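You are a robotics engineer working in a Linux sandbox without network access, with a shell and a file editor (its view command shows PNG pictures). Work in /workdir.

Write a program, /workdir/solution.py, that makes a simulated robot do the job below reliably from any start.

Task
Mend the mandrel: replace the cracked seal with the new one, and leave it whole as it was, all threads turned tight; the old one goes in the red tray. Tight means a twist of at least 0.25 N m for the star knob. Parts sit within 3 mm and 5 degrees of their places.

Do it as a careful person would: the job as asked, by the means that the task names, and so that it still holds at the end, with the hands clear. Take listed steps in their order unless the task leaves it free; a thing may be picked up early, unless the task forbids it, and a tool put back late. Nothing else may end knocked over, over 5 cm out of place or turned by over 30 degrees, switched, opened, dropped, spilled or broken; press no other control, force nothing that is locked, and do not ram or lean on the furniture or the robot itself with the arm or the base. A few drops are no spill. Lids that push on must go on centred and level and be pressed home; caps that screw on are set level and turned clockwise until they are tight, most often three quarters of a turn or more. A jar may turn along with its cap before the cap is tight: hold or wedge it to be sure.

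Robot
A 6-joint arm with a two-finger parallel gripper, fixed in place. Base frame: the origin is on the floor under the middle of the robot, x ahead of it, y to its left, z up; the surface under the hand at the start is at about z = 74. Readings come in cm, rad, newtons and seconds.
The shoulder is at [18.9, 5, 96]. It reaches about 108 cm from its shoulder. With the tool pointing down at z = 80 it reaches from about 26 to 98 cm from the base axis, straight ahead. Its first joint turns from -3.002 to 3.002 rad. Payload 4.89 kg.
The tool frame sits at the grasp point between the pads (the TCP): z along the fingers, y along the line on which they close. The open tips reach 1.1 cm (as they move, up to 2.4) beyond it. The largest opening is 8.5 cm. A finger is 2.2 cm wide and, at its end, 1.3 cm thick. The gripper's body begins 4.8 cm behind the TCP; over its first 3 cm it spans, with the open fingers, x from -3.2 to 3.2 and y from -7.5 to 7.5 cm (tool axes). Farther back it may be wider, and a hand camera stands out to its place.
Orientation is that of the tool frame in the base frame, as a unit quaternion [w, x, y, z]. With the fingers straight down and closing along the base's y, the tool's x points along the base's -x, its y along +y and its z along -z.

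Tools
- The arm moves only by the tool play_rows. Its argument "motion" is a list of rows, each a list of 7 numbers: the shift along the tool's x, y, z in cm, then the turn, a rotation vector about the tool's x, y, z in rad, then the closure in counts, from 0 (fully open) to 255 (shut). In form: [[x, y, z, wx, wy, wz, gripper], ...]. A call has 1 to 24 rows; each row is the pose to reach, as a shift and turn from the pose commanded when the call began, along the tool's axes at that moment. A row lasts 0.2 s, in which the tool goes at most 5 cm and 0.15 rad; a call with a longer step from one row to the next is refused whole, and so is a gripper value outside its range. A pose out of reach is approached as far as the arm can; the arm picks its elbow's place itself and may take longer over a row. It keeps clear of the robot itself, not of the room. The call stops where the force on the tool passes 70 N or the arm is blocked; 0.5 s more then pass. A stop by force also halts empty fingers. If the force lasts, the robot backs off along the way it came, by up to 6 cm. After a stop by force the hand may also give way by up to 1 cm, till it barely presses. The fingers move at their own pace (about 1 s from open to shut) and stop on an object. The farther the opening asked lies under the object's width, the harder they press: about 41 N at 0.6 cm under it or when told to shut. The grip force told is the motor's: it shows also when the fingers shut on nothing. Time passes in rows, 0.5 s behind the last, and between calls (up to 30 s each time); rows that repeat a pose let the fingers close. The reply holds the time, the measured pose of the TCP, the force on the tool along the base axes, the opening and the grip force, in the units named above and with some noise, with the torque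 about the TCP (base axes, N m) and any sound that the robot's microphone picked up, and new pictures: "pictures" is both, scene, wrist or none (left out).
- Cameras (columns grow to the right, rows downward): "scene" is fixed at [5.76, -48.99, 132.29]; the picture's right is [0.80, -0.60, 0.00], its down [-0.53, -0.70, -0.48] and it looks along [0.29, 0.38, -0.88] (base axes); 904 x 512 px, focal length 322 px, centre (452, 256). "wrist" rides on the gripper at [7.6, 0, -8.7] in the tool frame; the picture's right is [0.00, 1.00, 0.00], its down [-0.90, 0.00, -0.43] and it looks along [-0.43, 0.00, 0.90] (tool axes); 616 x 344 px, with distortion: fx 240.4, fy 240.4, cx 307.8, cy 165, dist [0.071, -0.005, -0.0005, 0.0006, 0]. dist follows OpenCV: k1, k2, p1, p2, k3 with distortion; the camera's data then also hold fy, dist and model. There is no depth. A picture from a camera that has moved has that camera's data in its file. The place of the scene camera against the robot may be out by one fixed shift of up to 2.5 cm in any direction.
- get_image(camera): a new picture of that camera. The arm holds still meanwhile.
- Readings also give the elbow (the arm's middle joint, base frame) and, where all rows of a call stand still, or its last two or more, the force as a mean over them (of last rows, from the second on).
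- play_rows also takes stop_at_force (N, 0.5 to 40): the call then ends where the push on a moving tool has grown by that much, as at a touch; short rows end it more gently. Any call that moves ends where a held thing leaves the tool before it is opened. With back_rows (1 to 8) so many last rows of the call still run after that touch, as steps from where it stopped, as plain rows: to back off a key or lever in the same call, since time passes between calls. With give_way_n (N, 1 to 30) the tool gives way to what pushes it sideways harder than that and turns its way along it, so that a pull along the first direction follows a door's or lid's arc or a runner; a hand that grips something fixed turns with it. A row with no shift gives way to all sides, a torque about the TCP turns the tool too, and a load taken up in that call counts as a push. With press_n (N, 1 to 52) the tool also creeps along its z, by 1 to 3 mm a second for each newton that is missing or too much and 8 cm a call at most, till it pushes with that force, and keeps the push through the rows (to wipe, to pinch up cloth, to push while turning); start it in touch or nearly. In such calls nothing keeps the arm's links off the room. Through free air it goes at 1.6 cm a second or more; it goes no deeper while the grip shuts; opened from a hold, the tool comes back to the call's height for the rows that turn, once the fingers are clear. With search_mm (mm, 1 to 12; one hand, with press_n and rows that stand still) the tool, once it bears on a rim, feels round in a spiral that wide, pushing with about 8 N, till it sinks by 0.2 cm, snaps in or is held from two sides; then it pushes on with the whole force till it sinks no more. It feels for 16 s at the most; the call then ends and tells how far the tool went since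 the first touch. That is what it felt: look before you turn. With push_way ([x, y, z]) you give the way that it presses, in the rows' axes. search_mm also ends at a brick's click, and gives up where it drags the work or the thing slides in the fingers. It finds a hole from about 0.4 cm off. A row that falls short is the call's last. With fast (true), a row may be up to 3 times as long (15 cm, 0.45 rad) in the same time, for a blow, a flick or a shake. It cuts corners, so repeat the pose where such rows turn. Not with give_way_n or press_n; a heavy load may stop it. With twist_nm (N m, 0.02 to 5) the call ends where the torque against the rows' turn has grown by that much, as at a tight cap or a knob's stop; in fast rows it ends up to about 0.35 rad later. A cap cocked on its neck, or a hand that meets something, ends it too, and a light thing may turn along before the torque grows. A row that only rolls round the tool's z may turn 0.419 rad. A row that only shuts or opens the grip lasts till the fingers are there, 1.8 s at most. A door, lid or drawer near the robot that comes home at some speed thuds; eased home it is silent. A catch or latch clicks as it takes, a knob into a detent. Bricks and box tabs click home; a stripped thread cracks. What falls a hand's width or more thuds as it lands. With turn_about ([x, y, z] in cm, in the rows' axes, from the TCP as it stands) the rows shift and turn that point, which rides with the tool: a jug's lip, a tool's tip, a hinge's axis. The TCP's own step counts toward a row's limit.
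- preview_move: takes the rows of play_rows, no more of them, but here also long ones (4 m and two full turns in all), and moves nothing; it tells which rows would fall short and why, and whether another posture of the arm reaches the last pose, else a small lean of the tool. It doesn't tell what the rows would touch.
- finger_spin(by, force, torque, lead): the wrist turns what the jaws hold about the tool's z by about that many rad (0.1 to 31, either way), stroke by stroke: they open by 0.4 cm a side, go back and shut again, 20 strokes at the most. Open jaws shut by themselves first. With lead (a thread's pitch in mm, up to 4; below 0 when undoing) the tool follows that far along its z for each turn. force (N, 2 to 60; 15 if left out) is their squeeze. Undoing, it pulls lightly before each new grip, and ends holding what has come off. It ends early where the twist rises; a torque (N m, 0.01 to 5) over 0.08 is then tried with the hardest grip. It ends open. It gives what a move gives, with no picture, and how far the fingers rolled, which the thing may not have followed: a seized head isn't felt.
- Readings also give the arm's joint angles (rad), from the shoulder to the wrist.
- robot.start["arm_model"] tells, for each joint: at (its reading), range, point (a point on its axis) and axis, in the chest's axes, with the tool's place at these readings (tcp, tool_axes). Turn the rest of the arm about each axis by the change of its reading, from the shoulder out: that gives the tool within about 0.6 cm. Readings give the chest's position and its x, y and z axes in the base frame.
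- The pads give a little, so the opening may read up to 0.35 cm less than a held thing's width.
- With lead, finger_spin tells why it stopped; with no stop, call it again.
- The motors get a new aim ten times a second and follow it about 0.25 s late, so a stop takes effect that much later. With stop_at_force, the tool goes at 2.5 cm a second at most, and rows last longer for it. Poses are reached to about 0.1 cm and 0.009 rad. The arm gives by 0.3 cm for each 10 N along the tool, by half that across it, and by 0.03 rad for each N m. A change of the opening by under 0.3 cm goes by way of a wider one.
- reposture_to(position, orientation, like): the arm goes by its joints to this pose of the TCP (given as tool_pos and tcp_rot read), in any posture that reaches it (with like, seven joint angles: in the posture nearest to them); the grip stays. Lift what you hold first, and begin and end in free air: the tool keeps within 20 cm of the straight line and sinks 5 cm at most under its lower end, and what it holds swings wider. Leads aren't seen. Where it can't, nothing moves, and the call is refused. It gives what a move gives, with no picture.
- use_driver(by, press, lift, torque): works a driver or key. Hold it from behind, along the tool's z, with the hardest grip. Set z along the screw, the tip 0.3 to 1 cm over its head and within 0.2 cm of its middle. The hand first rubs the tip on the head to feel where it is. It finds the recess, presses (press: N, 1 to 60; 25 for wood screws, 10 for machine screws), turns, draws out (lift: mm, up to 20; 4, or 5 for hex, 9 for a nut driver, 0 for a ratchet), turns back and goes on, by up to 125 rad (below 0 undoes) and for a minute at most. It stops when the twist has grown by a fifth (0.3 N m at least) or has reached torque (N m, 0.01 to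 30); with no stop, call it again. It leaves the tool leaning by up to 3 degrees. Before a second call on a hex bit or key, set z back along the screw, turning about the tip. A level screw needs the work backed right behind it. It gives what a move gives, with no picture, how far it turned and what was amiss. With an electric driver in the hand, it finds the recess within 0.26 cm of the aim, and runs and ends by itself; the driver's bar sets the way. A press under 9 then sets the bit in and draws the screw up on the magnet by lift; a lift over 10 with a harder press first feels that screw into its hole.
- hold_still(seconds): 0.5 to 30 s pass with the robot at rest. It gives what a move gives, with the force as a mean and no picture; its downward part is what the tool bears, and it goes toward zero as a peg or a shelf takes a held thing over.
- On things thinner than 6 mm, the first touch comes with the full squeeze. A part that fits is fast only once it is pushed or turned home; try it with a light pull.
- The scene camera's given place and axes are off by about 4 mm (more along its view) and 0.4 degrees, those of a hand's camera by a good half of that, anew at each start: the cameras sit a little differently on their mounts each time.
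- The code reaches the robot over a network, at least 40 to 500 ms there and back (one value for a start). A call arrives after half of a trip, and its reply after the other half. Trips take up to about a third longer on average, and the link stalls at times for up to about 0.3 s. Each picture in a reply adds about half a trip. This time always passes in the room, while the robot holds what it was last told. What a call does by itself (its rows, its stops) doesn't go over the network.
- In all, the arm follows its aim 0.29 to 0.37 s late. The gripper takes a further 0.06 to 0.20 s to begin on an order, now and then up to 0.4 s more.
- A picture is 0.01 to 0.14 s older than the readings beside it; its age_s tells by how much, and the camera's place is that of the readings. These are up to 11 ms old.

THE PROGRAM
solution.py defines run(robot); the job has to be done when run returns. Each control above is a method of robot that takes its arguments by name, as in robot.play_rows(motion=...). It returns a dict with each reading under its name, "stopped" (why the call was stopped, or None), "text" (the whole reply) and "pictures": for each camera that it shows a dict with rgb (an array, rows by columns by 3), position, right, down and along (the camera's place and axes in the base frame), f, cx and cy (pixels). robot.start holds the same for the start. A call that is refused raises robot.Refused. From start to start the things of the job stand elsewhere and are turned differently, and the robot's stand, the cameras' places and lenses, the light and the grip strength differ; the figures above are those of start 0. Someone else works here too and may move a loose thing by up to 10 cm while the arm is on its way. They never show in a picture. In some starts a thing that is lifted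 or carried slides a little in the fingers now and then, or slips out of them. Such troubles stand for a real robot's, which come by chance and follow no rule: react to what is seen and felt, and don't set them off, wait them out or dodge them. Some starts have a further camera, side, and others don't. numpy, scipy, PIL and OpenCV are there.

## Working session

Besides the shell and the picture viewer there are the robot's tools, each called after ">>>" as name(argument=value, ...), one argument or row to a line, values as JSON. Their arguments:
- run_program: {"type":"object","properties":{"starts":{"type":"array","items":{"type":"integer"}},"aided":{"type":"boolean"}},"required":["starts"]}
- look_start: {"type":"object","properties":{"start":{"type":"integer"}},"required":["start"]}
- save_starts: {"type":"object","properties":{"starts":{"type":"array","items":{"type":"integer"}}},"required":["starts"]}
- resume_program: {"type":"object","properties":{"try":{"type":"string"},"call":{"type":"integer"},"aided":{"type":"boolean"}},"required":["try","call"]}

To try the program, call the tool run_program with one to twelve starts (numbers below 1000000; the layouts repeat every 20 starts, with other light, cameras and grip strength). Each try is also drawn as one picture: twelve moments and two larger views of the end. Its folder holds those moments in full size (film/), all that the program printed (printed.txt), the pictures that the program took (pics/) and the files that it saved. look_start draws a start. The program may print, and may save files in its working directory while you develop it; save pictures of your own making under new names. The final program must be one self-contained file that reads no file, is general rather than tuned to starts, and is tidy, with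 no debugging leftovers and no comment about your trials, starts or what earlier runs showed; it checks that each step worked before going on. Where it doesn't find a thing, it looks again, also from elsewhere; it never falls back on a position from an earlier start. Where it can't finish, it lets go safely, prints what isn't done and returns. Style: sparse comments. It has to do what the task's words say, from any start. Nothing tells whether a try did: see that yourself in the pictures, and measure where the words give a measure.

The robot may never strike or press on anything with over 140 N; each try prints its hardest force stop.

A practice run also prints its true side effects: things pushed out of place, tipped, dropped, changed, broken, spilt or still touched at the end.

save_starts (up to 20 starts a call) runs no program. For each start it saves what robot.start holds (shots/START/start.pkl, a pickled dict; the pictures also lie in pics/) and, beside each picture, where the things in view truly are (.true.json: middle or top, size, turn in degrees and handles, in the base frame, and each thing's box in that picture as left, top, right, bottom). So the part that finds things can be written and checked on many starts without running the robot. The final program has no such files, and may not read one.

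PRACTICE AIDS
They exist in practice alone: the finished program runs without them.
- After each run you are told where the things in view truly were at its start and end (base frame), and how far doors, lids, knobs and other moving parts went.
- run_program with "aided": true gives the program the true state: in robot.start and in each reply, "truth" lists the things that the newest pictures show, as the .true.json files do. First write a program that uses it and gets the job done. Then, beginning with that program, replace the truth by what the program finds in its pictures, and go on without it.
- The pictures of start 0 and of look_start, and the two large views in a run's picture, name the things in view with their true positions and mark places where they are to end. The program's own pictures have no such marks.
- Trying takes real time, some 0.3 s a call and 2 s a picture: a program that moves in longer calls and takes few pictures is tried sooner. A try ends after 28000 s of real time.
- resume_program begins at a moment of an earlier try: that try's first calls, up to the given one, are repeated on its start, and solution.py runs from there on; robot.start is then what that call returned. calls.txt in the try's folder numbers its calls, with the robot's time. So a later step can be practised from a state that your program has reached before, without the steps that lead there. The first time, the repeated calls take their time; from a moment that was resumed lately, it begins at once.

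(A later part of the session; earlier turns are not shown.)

View /workdir/dev/sheet0.png

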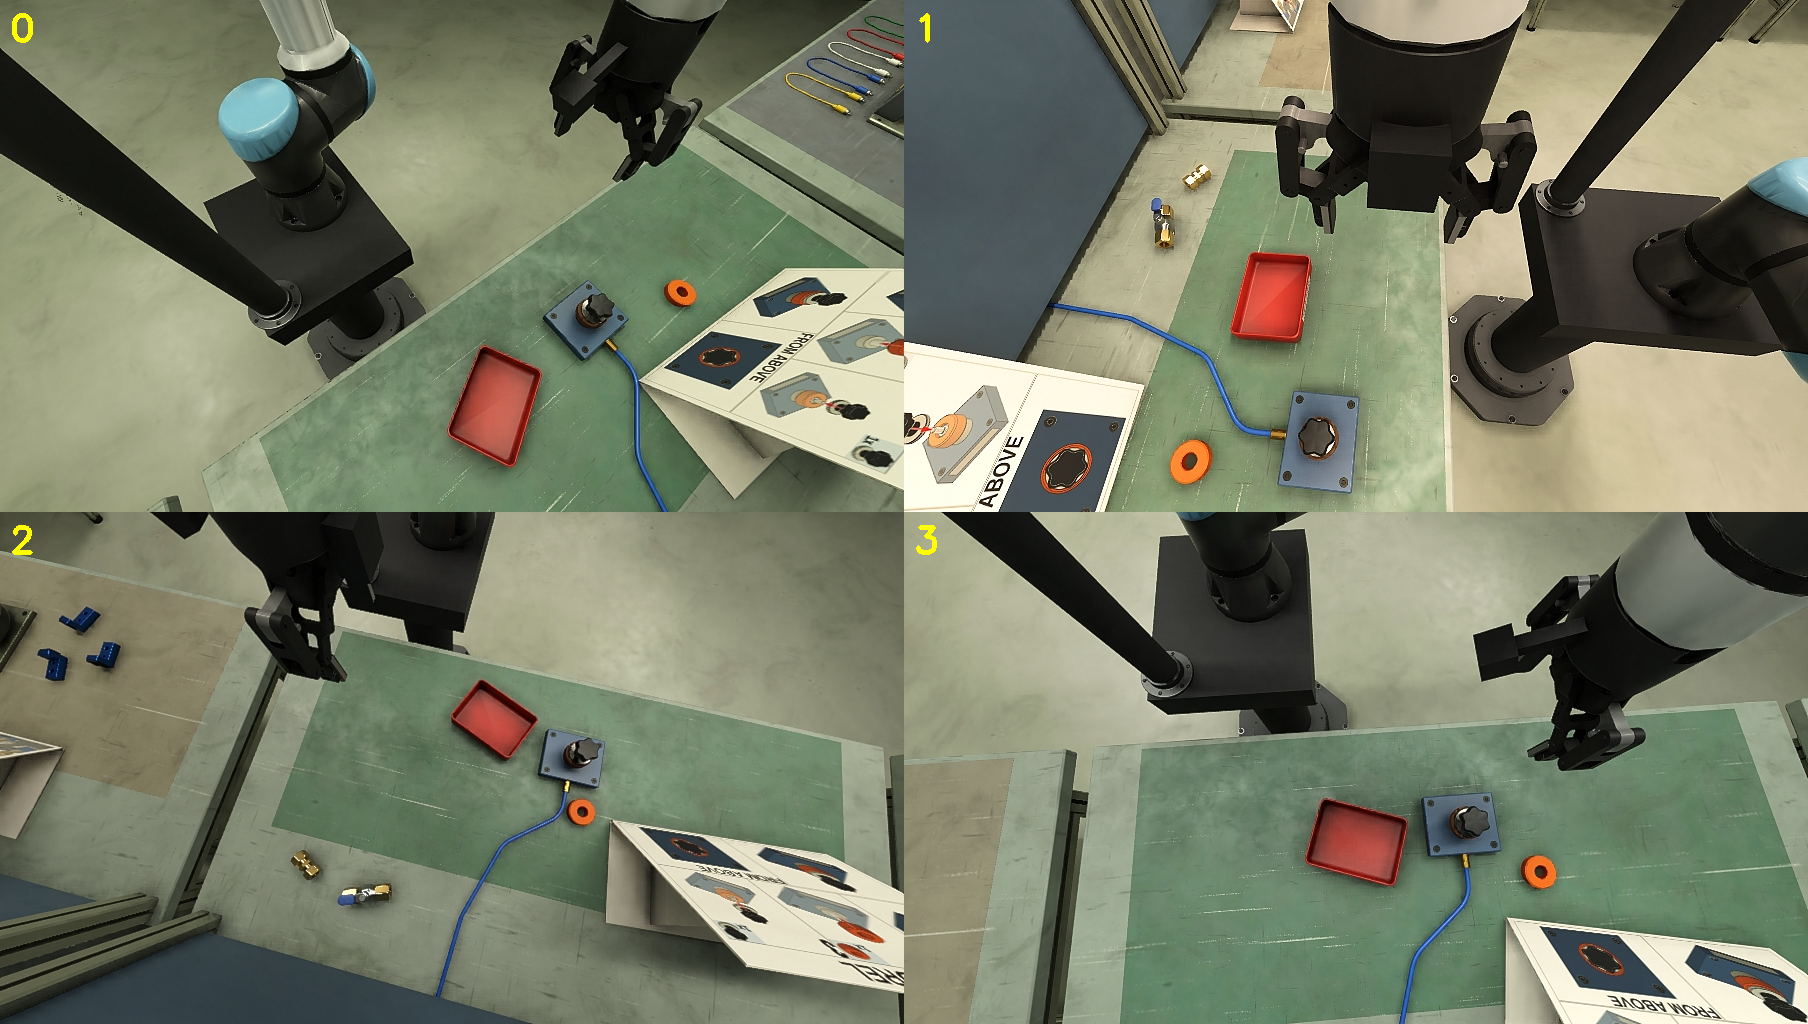

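View /workdir/dev/sheet1.png

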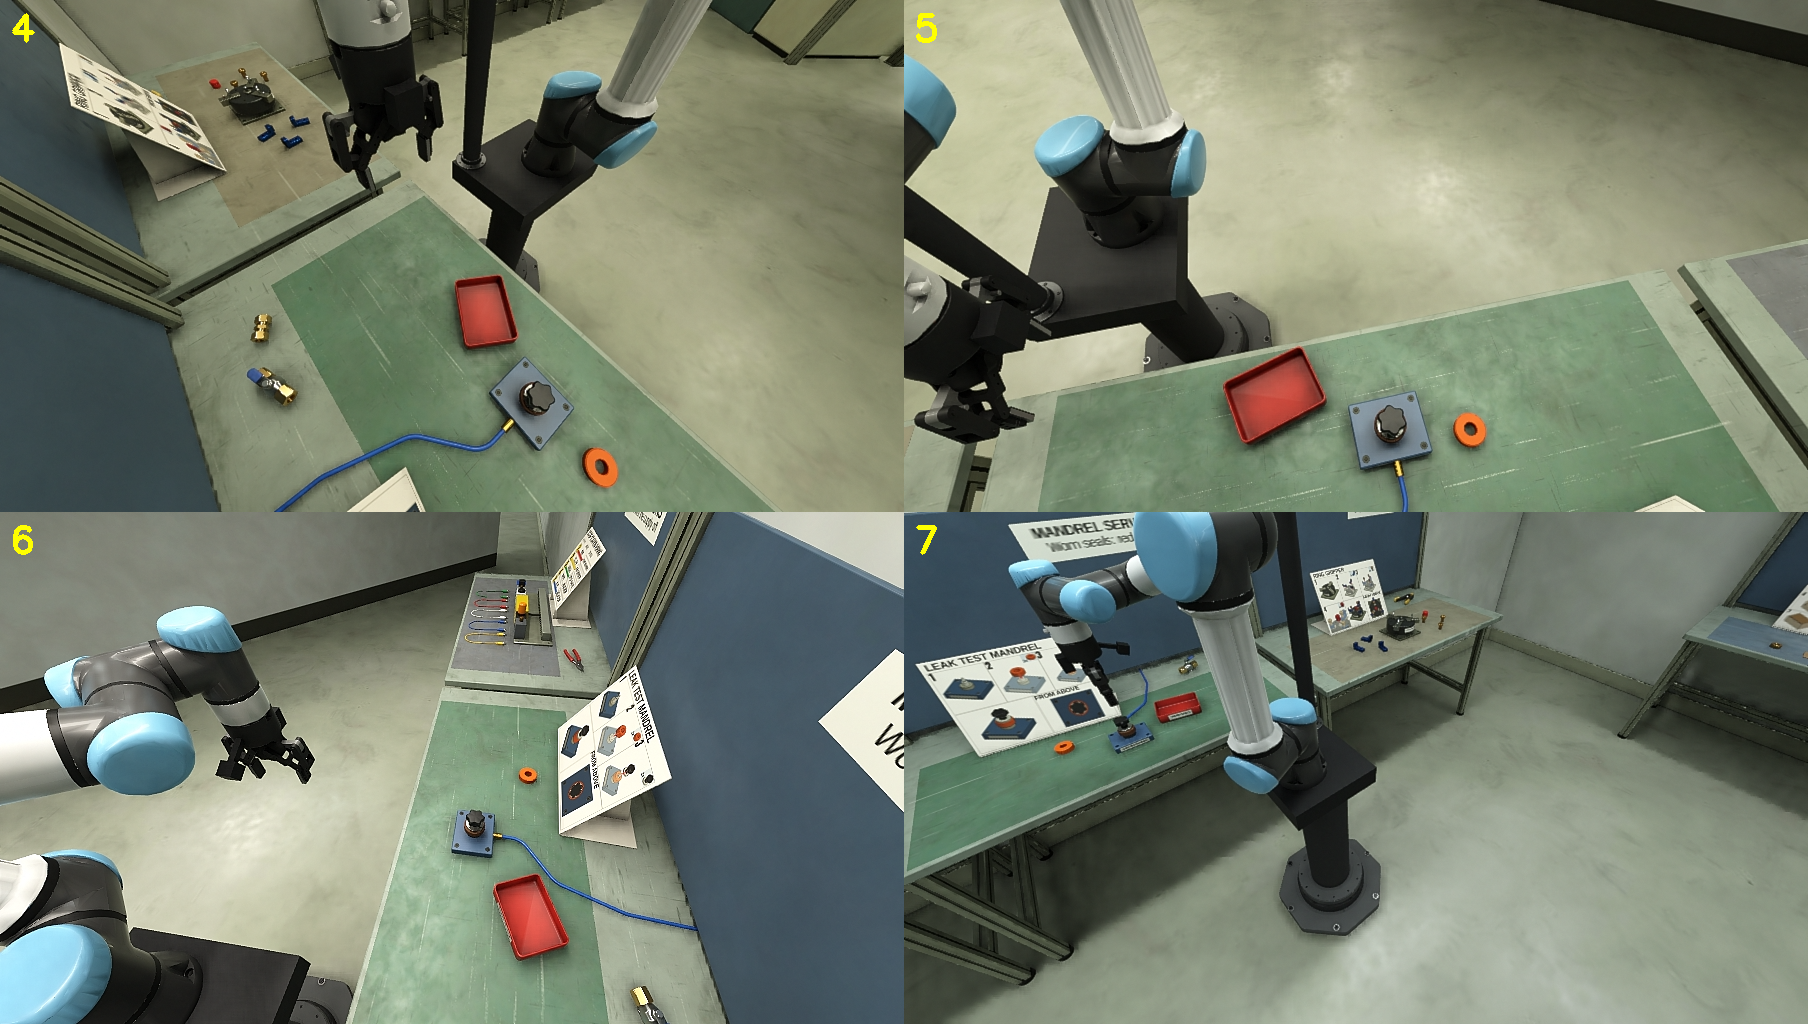

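View /workdir/dev/sheet2.png

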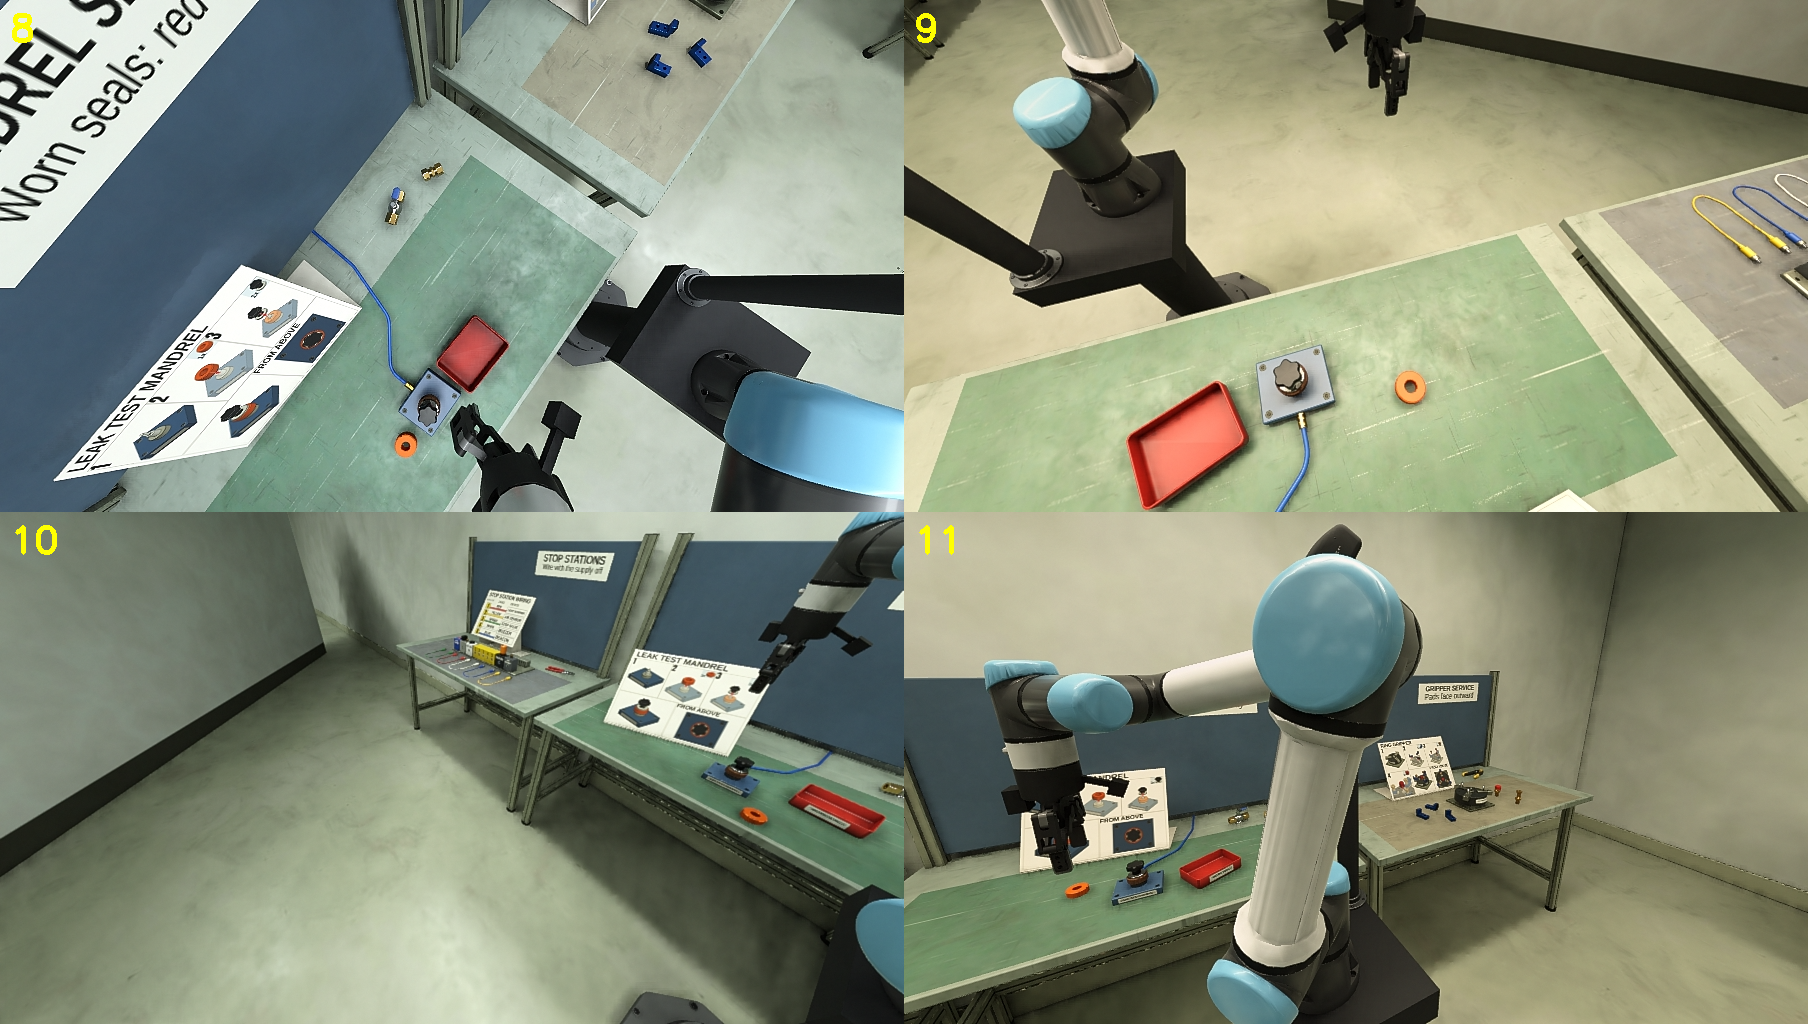

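View /workdir/dev/sheet3.png

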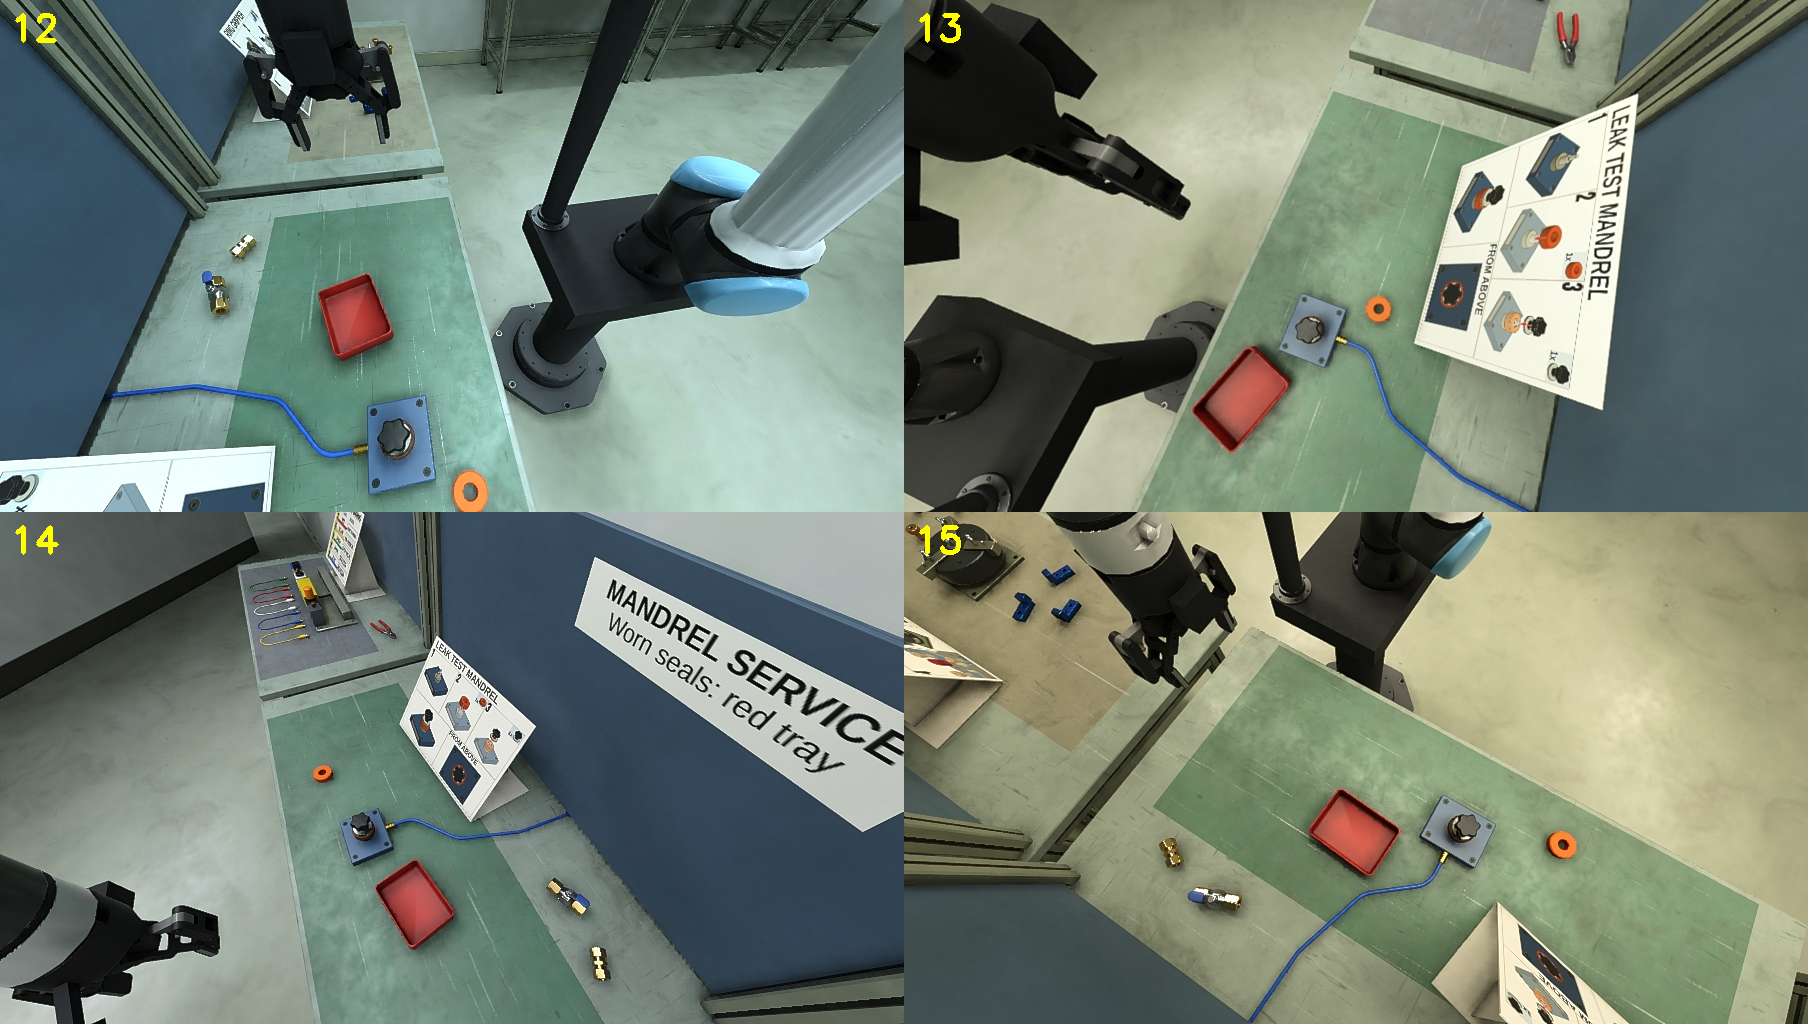

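View /workdir/dev/sheet4.png

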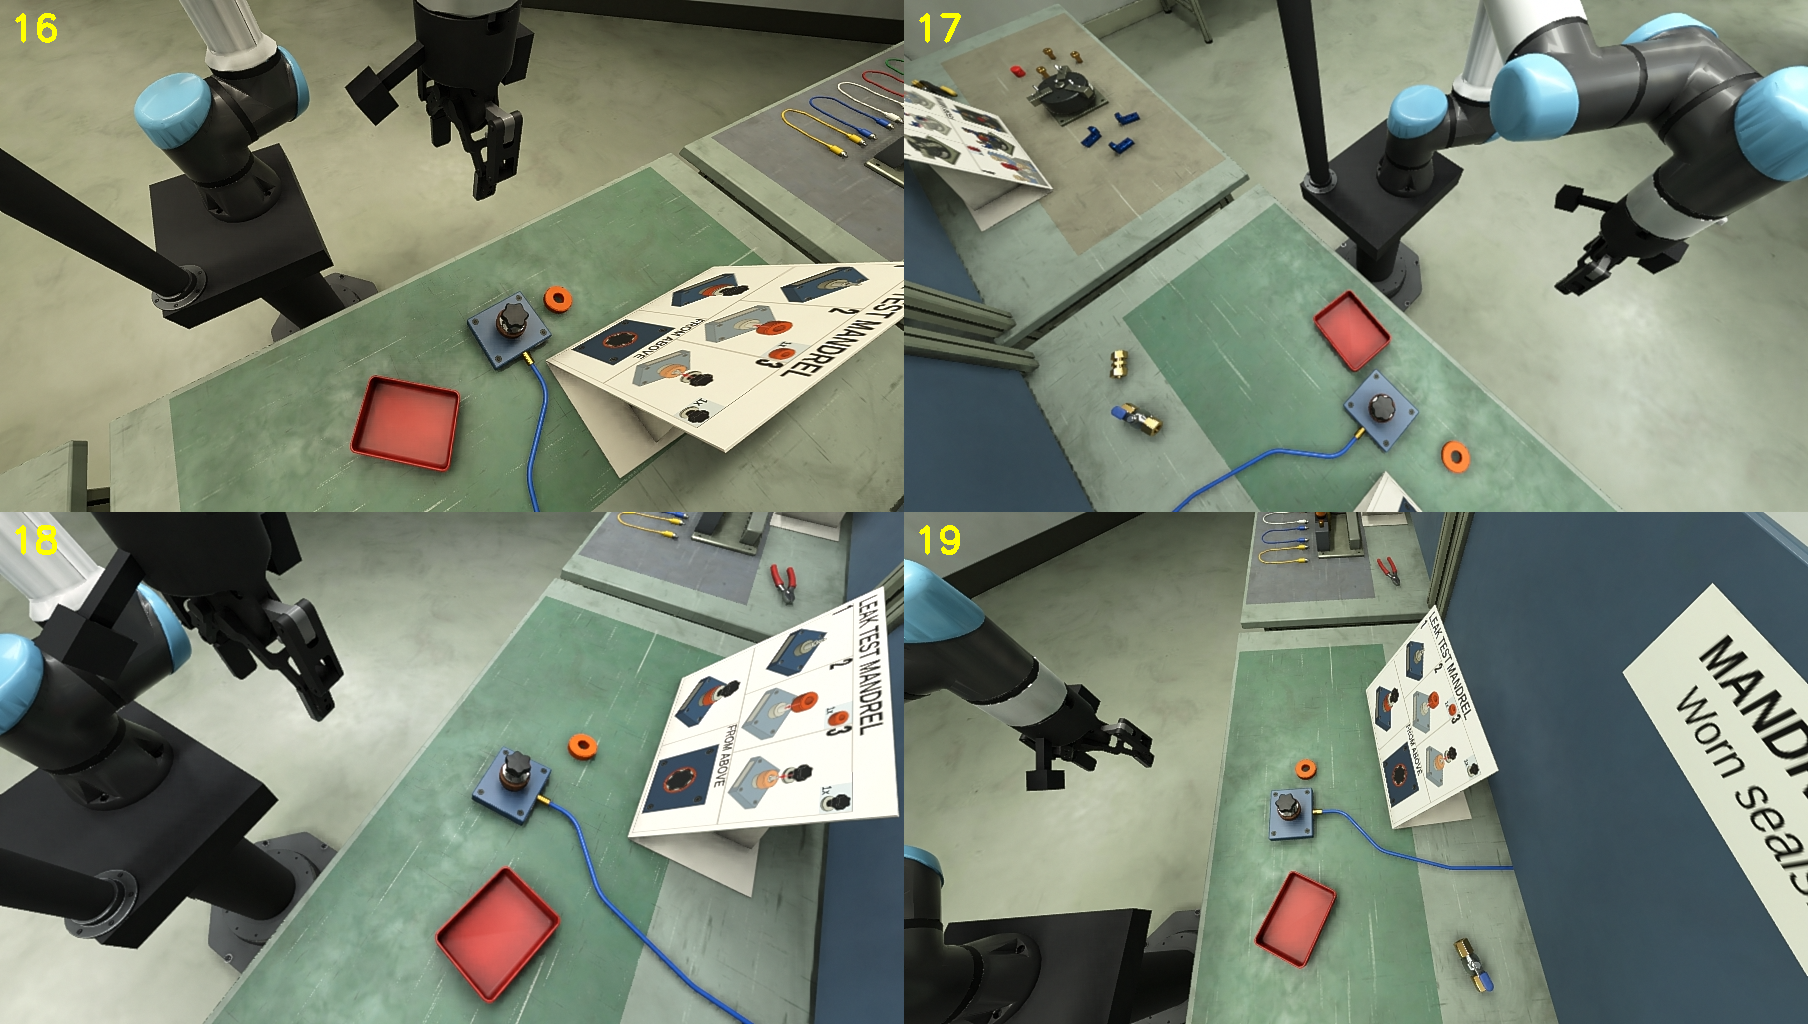

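```bash
cd /workdir; cat > dev/zoom.py <<'E'
import pickle, cv2, numpy as np, json
def im(s,c='scene'): return pickle.load(open(f'shots/{s}/start.pkl','rb'))['pictures'][c]['rgb'][:,:,::-1].copy()
a=cv2.rotate(im(18)[60:340,620:904],cv2.ROTATE_90_COUNTERCLOCKWISE)
a=cv2.resize(a,(900,900),interpolation=cv2.INTER_CUBIC)
tiles=[]
for s in [0,1,9,11,10,14,18,6,12]:
    t=[x for x in json.load(open(f'shots/{s}/pics/000_scene.true.json'))['things'] if x['name']=='star knob'][0]['box']
    cx,cy=(t[0]+t[2])//2,(t[1]+t[3])//2+5
    r=int((t[2]-t[0])*1.1)
    tiles.append(cv2.resize(im(s)[cy-r:cy+r,cx-r:cx+r],(300,300),interpolation=cv2.INTER_CUBIC))
g=np.vstack([np.hstack(tiles[i*3:i*3+3]) for i in range(3)])
cv2.imwrite('dev/z.png',np.hstack([a,g]))
E
python3 dev/zoom.py; python3 -c "
import pickle
d=pickle.load(open('/workdir/shots/0/start.pkl','rb')); print(d.keys())
for s in range(20):
    d=pickle.load(open(f'/workdir/shots/{s}/start.pkl','rb')); p=d['pictures']['wrist']; print(s,list(d['pictures']),p['rgb'].shape,p['f'],p['cx'],p['cy'],p['dist'],p['position']-d['tool_pos'],p['along'],d['pictures']['scene']['rgb'].shape, d['pictures']['scene'].get('dist'), d['joint angles'])
"
```

```text
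dict_keys(['stopped', 'text', 'time_s', 'tool_pos', 'tcp_rot', 'wrist_force', 'ft_torque', 'grip_width', 'grip_force', 'joint angles', 'elbow', 'chest position', 'chest axes', 'pictures'])
0 ['scene', 'wrist'] (344, 616, 3) 240.4 307.8 165.0 [ 0.071  -0.005  -0.0005  0.0006  0.    ] [-7.51 -0.02  8.91] [ 4.311e-01  3.000e-04 -9.023e-01] (512, 904, 3) None [-1.199, -0.075, 0.0, 1.854, 1.778, 1.571, -1.199]
1 ['scene', 'wrist'] (344, 616, 3) 240.4 307.8 165.0 [ 0.071  -0.005  -0.0005  0.0006  0.    ] [-7.62 -0.02  8.66] [ 0.4301 -0.0015 -0.9028] (512, 904, 3) None [-1.541, 0.031, 0.0, 1.653, 1.684, 1.571, -1.541]
2 ['scene', 'wrist'] (344, 616, 3) 240.4 307.8 165.0 [ 0.071  -0.005  -0.0005  0.0006  0.    ] [-7.41  0.01  8.83] [ 4.301e-01  4.000e-04 -9.028e-01] (512, 904, 3) None [-1.77, -0.024, 0.0, 1.768, 1.744, 1.571, -1.77]
3 ['scene', 'wrist'] (344, 616, 3) 240.4 307.8 165.0 [ 0.071  -0.005  -0.0005  0.0006  0.    ] [-7.61 -0.08  8.94] [ 4.304e-01 -7.000e-04 -9.027e-01] (512, 904, 3) None [-1.082, 0.021, 0.0, 1.881, 1.901, 1.571, -1.082]
4 ['scene', 'wrist'] (344, 616, 3) 240.4 307.8 165.0 [ 0.071  -0.005  -0.0005  0.0006  0.    ] [-7.66  0.09  8.89] [ 4.300e-01  6.000e-04 -9.028e-01] (512, 904, 3) None [-1.735, 0.026, 0.0, 1.714, 1.74, 1.571, -1.735]
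5 ['scene', 'wrist'] (344, 616, 3) 240.4 307.8 165.0 [ 0.071  -0.005  -0.0005  0.0006  0.    ] [-7.56  0.02  8.75] [ 4.291e-01 -2.000e-04 -9.033e-01] (512, 904, 3) None [-1.784, -0.187, 0.0, 1.969, 1.782, 1.571, -1.784]
6 ['scene', 'wrist'] (344, 616, 3) 240.4 307.8 165.0 [ 0.071  -0.005  -0.0005  0.0006  0.    ] [-7.63  0.02  8.78] [ 4.289e-01 -1.000e-04 -9.034e-01] (512, 904, 3) None [-0.73, -0.288, 0.0, 2.143, 1.857, 1.571, -0.73]
7 ['scene', 'wrist'] (344, 616, 3) 240.4 307.8 165.0 [ 0.071  -0.005  -0.0005  0.0006  0.    ] [-7.67  0.16  8.89] [ 0.4316  0.0011 -0.9021] (512, 904, 3) None [-1.117, 0.007, 0.0, 1.901, 1.908, 1.571, -1.117]
8 ['scene', 'wrist'] (344, 616, 3) 240.4 307.8 165.0 [ 0.071  -0.005  -0.0005  0.0006  0.    ] [-7.6  -0.17  8.74] [ 4.308e-01  6.000e-04 -9.025e-01] (512, 904, 3) None [-1.237, 0.134, 0.0, 1.627, 1.761, 1.571, -1.237]
9 ['scene', 'wrist'] (344, 616, 3) 240.4 307.8 165.0 [ 0.071  -0.005  -0.0005  0.0006  0.    ] [-7.57 -0.13  8.83] [ 0.4309 -0.0014 -0.9024] (512, 904, 3) None [-0.471, 0.209, 0.0, 1.669, 1.878, 1.571, -0.471]
10 ['scene', 'wrist'] (344, 616, 3) 240.4 307.8 165.0 [ 0.071  -0.005  -0.0005  0.0006  0.    ] [-7.65  0.    8.71] [ 4.294e-01 -6.000e-04 -9.032e-01] (512, 904, 3) None [-0.824, 0.082, 0.0, 1.63, 1.71, 1.571, -0.824]
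11 ['scene', 'wrist'] (344, 616, 3) 240.4 307.8 165.0 [ 0.071  -0.005  -0.0005  0.0006  0.    ] [-7.58  0.04  8.87] [ 0.4279 -0.001  -0.9038] (512, 904, 3) None [-0.81, -0.267, 0.0, 2.005, 1.74, 1.573, -0.81]
12 ['scene', 'wrist'] (344, 616, 3) 240.4 307.8 165.0 [ 0.071  -0.005  -0.0005  0.0006  0.    ] [-7.54 -0.07  8.85] [ 4.308e-01 -4.000e-04 -9.025e-01] (512, 904, 3) None [-1.902, 0.131, 0.0, 1.517, 1.648, 1.571, -1.902]
13 ['scene', 'wrist'] (344, 616, 3) 240.4 307.8 165.0 [ 0.071  -0.005  -0.0005  0.0006  0.    ] [-7.56 -0.15  8.81] [ 4.294e-01  8.000e-04 -9.031e-01] (512, 904, 3) None [-1.063, 0.094, 0.0, 1.613, 1.707, 1.571, -1.063]
14 ['scene', 'wrist'] (344, 616, 3) 240.4 307.8 165.0 [ 0.071  -0.005  -0.0005  0.0006  0.    ] [-7.71 -0.04  8.73] [ 0.4298 -0.0011 -0.9029] (512, 904, 3) None [-1.386, -0.206, 0.0, 2.007, 1.801, 1.571, -1.386]
15 ['scene', 'wrist'] (344, 616, 3) 240.4 307.8 165.0 [ 0.071  -0.005  -0.0005  0.0006  0.    ] [-7.58 -0.11  8.8 ] [ 0.4301  0.0015 -0.9028] (512, 904, 3) None [-1.803, 0.019, 0.0, 1.648, 1.667, 1.571, -1.803]
16 ['scene', 'wrist'] (344, 616, 3) 240.4 307.8 165.0 [ 0.071  -0.005  -0.0005  0.0006  0.    ] [-7.48 -0.04  8.85] [ 4.290e-01 -2.000e-04 -9.033e-01] (512, 904, 3) None [-1.203, -0.028, 0.0, 1.759, 1.731, 1.571, -1.203]
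17 ['scene', 'wrist'] (344, 616, 3) 240.4 307.8 165.0 [ 0.071  -0.005  -0.0005  0.0006  0.    ] [-7.58 -0.09  8.9 ] [ 4.295e-01  7.000e-04 -9.031e-01] (512, 904, 3) None [-0.592, -0.152, 0.0, 2.009, 1.857, 1.571, -0.592]
18 ['scene', 'wrist'] (344, 616, 3) 240.4 307.8 165.0 [ 0.071  -0.005  -0.0005  0.0006  0.    ] [-7.55 -0.01  8.92] [ 4.299e-01 -5.000e-04 -9.029e-01] (512, 904, 3) None [-1.583, -0.241, 0.0, 1.901, 1.66, 1.571, -1.583]
19 ['scene', 'wrist'] (344, 616, 3) 240.4 307.8 165.0 [ 0.071  -0.005  -0.0005  0.0006  0.    ] [-7.52 -0.06  8.91] [ 4.294e-01  1.000e-04 -9.031e-01] (512, 904, 3) None [-1.084, -0.209, 0.0, 2.065, 1.855, 1.571, -1.084]
```

View /workdir/dev/z.png

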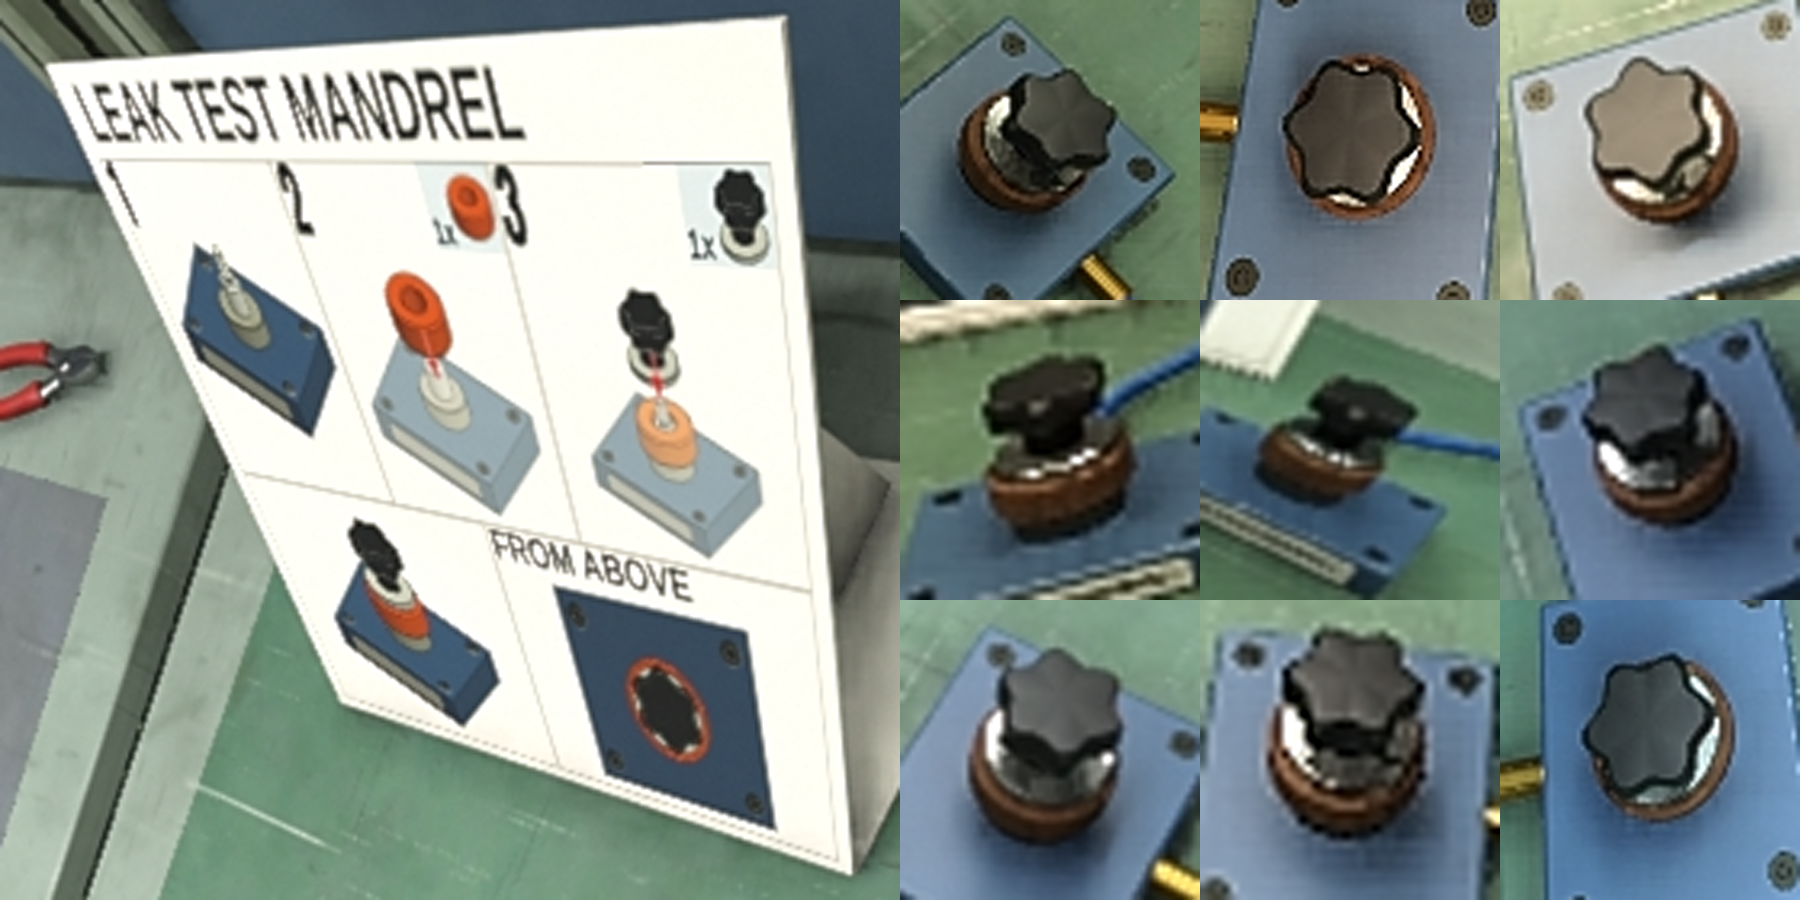

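```bash
cd /workdir; cat > dev/base.py <<'E'
import pickle
import numpy as np
import cv2
from scipy.spatial.transform import Rotation as Rot

def down(yaw):
    c, s = np.cos(yaw), np.sin(yaw)
    return Rot.from_matrix(np.array([[c, s, 0], [s, -c, 0], [0, 0, -1.0]]))

def quat(q):
    return Rot.from_quat([q[1], q[2], q[3], q[0]])

class Arm:
    def __init__(self, robot):
        self.robot = robot
        self.log = []
        self.grip = 0
        self.take(robot.start, 'start', True)
    def take(self, r, name, resync=False):
        self.r = r
        self.pos = np.array(r['tool_pos']); self.rot = quat(r['tcp_rot'])
        if resync or r['stopped']:
            self.cp, self.cr = self.pos.copy(), self.rot
        self.log.append((name, {k: v for k, v in r.items()}))
        print('---', name, '| cmd', np.round(self.cp, 2)); print(r['text'])
        return r
    def go(self, p, R=None, grip=None, step=4.0, hold=0, name='go', resync=False, **kw):
        R = self.cr if R is None else R
        if grip is not None: self.grip = grip
        while True:
            d = self.cr.inv().apply(np.array(p) - self.cp)
            w = (self.cr.inv() * R).as_rotvec()
            n = int(max(1, np.ceil(np.linalg.norm(d) / step), np.ceil(np.linalg.norm(w) / 0.14)))
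            m = min(n, 24 - hold)
            rows = [[*(d * k / n), *(w * k / n), self.grip] for k in range(1, m + 1)]
            last = m == n
            if last: rows += [rows[-1]] * hold
            r = self.robot.play_rows(motion=[[float(v) for v in x] for x in rows], **(kw if last else {k: v for k, v in kw.items() if k != 'pictures'}))
            self.cp = self.cp + self.cr.apply(d * m / n); self.cr = self.cr * Rot.from_rotvec(w * m / n)
            self.take(r, name, resync)
            if last or r['stopped']: return r
    def save(self, fn='log.pkl'):
        pickle.dump(self.log, open(fn, 'wb'))

def truth(r, name):
    t = r['truth']
    if isinstance(t, dict): t = t['things']
    return [x for x in t if x['name'] == name][0]
E
cat > dev/e1.py <<'E'
def run(robot):
    a = Arm(robot)
    print(robot.start.keys()); print(robot.start.get('arm_model')); print(robot.start['truth'])
    print([m for m in dir(robot) if not m.startswith('_')])
    k = np.array(truth(robot.start, 'star knob')['centre'])
    a.go([k[0], k[1] + 3, 104], down(np.pi / 2), pictures='both')
    for i in range(4):
        a.take(robot.hold_still(seconds=0.5), 'still')
    a.go([k[0], k[1], 95], pictures='wrist')
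    a.go([k[0], k[1], 87], pictures='wrist')
    a.take(robot.get_image(camera='wrist'), 'img') if 0 else print(robot.get_image(camera='wrist').keys())
    a.go([k[0], k[1], 87], down(np.pi), pictures='wrist')
    a.go([k[0], k[1], 87], down(np.pi/2), pictures='wrist')
    a.go([k[0], k[1], 87], down(0), pictures='wrist')
    a.go([k[0], k[1], 87], down(np.pi/2), pictures='wrist')
    R = down(np.pi / 2) * Rot.from_rotvec([0, -0.6, 0])
    a.go(np.array([k[0], k[1], 80]) - R.apply([0, 0, 7]), R, pictures='both')
    a.go([k[0], k[1], 90], down(np.pi/2), pictures='wrist')
    a.save()
E
cat dev/base.py dev/e1.py > solution.py
```

```text
(no output)
```

>>> run_program(
  starts=[0],
  aided=true,
)

```text
start 0: the program ran to its end; ended at 27 s after 14 calls; force stops 0; side effects: none; picture: runs/003_start0/film.png
truly, at the start (base frame, cm): new seal middle [53.7, -58.7, 74.9], turned -89.0 degrees; star knob middle [35.0, -51.0, 80.9], turned -180.0 degrees; cracked seal middle [35.0, -51.0, 78.3], turned -180.0 degrees; red tray top [12.3, -51.7, 74.4], turned -151.0 degrees; tray middle [12.3, -51.7, 75.7], turned -151.0 degrees
truly, at the end (base frame, cm): new seal middle [53.7, -58.7, 74.9], turned -89.0 degrees; star knob middle [35.0, -51.0, 80.9], turned -180.0 degrees; cracked seal middle [35.0, -51.0, 78.3], turned -180.0 degrees; red tray top [12.3, -51.7, 74.4], turned -151.0 degrees; tray middle [12.3, -51.7, 75.7], turned -151.0 degrees; leaflet middle [54.2, -75.8, 87.3], turned 174.0 degrees
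.286]
elbow: [11.29, -15.39, 135.46]
joints allow a turn about the tool's z of: [4.189, -1.745]
chest position: [-0.0, 0.02, 96.03]
chest axes: [[1.0, 0.0, 0.0], [0.0, 1.0, 0.0], [0.0, 0.0, 1.0]]
--- go | cmd [ 35. -51.  87.]
time_s: 16.8
tool_pos: [34.94, -50.94, 87.06]
tcp_rot: [0.001, 0.708, 0.706, 0.0]
wrist_force: [0.5, -0.6, 0.2]
ft_torque: [-0.04, -0.01, -0.02]
grip_width: 8.53
grip_force: 0.1
joint angles: [-1.286, 0.387, 0.0, 1.845, 2.234, 1.571, 0.288]
elbow: [11.49, -15.28, 135.24]
joints allow a turn about the tool's z of: [2.618, -3.316]
chest position: [-0.0, 0.02, 96.03]
chest axes: [[1.0, 0.0, 0.0], [0.0, 1.0, 0.0], [0.0, 0.0, 1.0]]
--- go | cmd [ 35. -51.  87.]
time_s: 20.0
tool_pos: [34.99, -50.97, 87.03]
tcp_rot: [-0.001, 1.0, -0.001, -0.001]
wrist_force: [-0.5, 0.3, 0.6]
ft_torque: [-0.04, 0.02, 0.01]
grip_width: 8.53
grip_force: 0.1
joint angles: [-1.285, 0.389, 0.0, 1.84, 2.229, 1.573, 1.859]
elbow: [11.04, -15.17, 134.96]
joints allow a turn about the tool's z of: [1.047, -4.887]
chest position: [-0.0, 0.02, 96.03]
chest axes: [[1.0, 0.0, 0.0], [0.0, 1.0, 0.0], [0.0, 0.0, 1.0]]
--- go | cmd [ 35. -51.  87.]
time_s: 23.2
tool_pos: [34.98, -50.97, 87.04]
tcp_rot: [0.001, 0.706, 0.708, -0.001]
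wrist_force: [-0.1, 0.6, 0.0]
ft_torque: [0.02, 0.0, 0.0]
grip_width: 8.53
grip_force: 0.1
joint angles: [-1.285, 0.387, 0.0, 1.845, 2.236, 1.571, 0.284]
elbow: [11.34, -15.17, 135.19]
joints allow a turn about the tool's z of: [2.618, -3.316]
chest position: [-0.0, 0.02, 96.03]
chest axes: [[1.0, 0.0, 0.0], [0.0, 1.0, 0.0], [0.0, 0.0, 1.0]]
--- go | cmd [ 35.   -47.05  85.78]
time_s: 25.0
tool_pos: [34.81, -47.15, 85.89]
tcp_rot: [0.209, 0.675, 0.676, -0.207]
wrist_force: [-0.9, -0.7, -0.4]
ft_torque: [0.0, 0.01, 0.01]
grip_width: 8.53
grip_force: 0.0
joint angles: [-1.168, 0.379, 0.0, 2.286, 3.225, 1.791, 0.337]
elbow: [12.99, -14.18, 135.66]
joints allow a turn about the tool's z of: [2.618, -3.316]
chest position: [-0.0, 0.02, 96.03]
chest axes: [[1.0, 0.0, 0.0], [0.0, 1.0, 0.0], [0.0, 0.0, 1.0]]
--- go | cmd [ 35. -51.  90.]
time_s: 26.9
tool_pos: [34.89, -50.9, 90.14]
tcp_rot: [0.0, 0.706, 0.708, 0.0]
wrist_force: [0.2, -0.3, 0.9]
ft_torque: [-0.02, -0.03, 0.02]
grip_width: 8.53
grip_force: 0.0
joint angles: [-1.286, 0.346, 0.0, 1.81, 2.154, 1.573, 0.284]
elbow: [10.69, -13.5, 135.88]
joints allow a turn about the tool's z of: [2.618, -3.316]
chest position: [-0.0, 0.02, 96.03]
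chest axes: [[1.0, 0.0, 0.0], [0.0, 1.0, 0.0], [0.0, 0.0, 1.0]]
```

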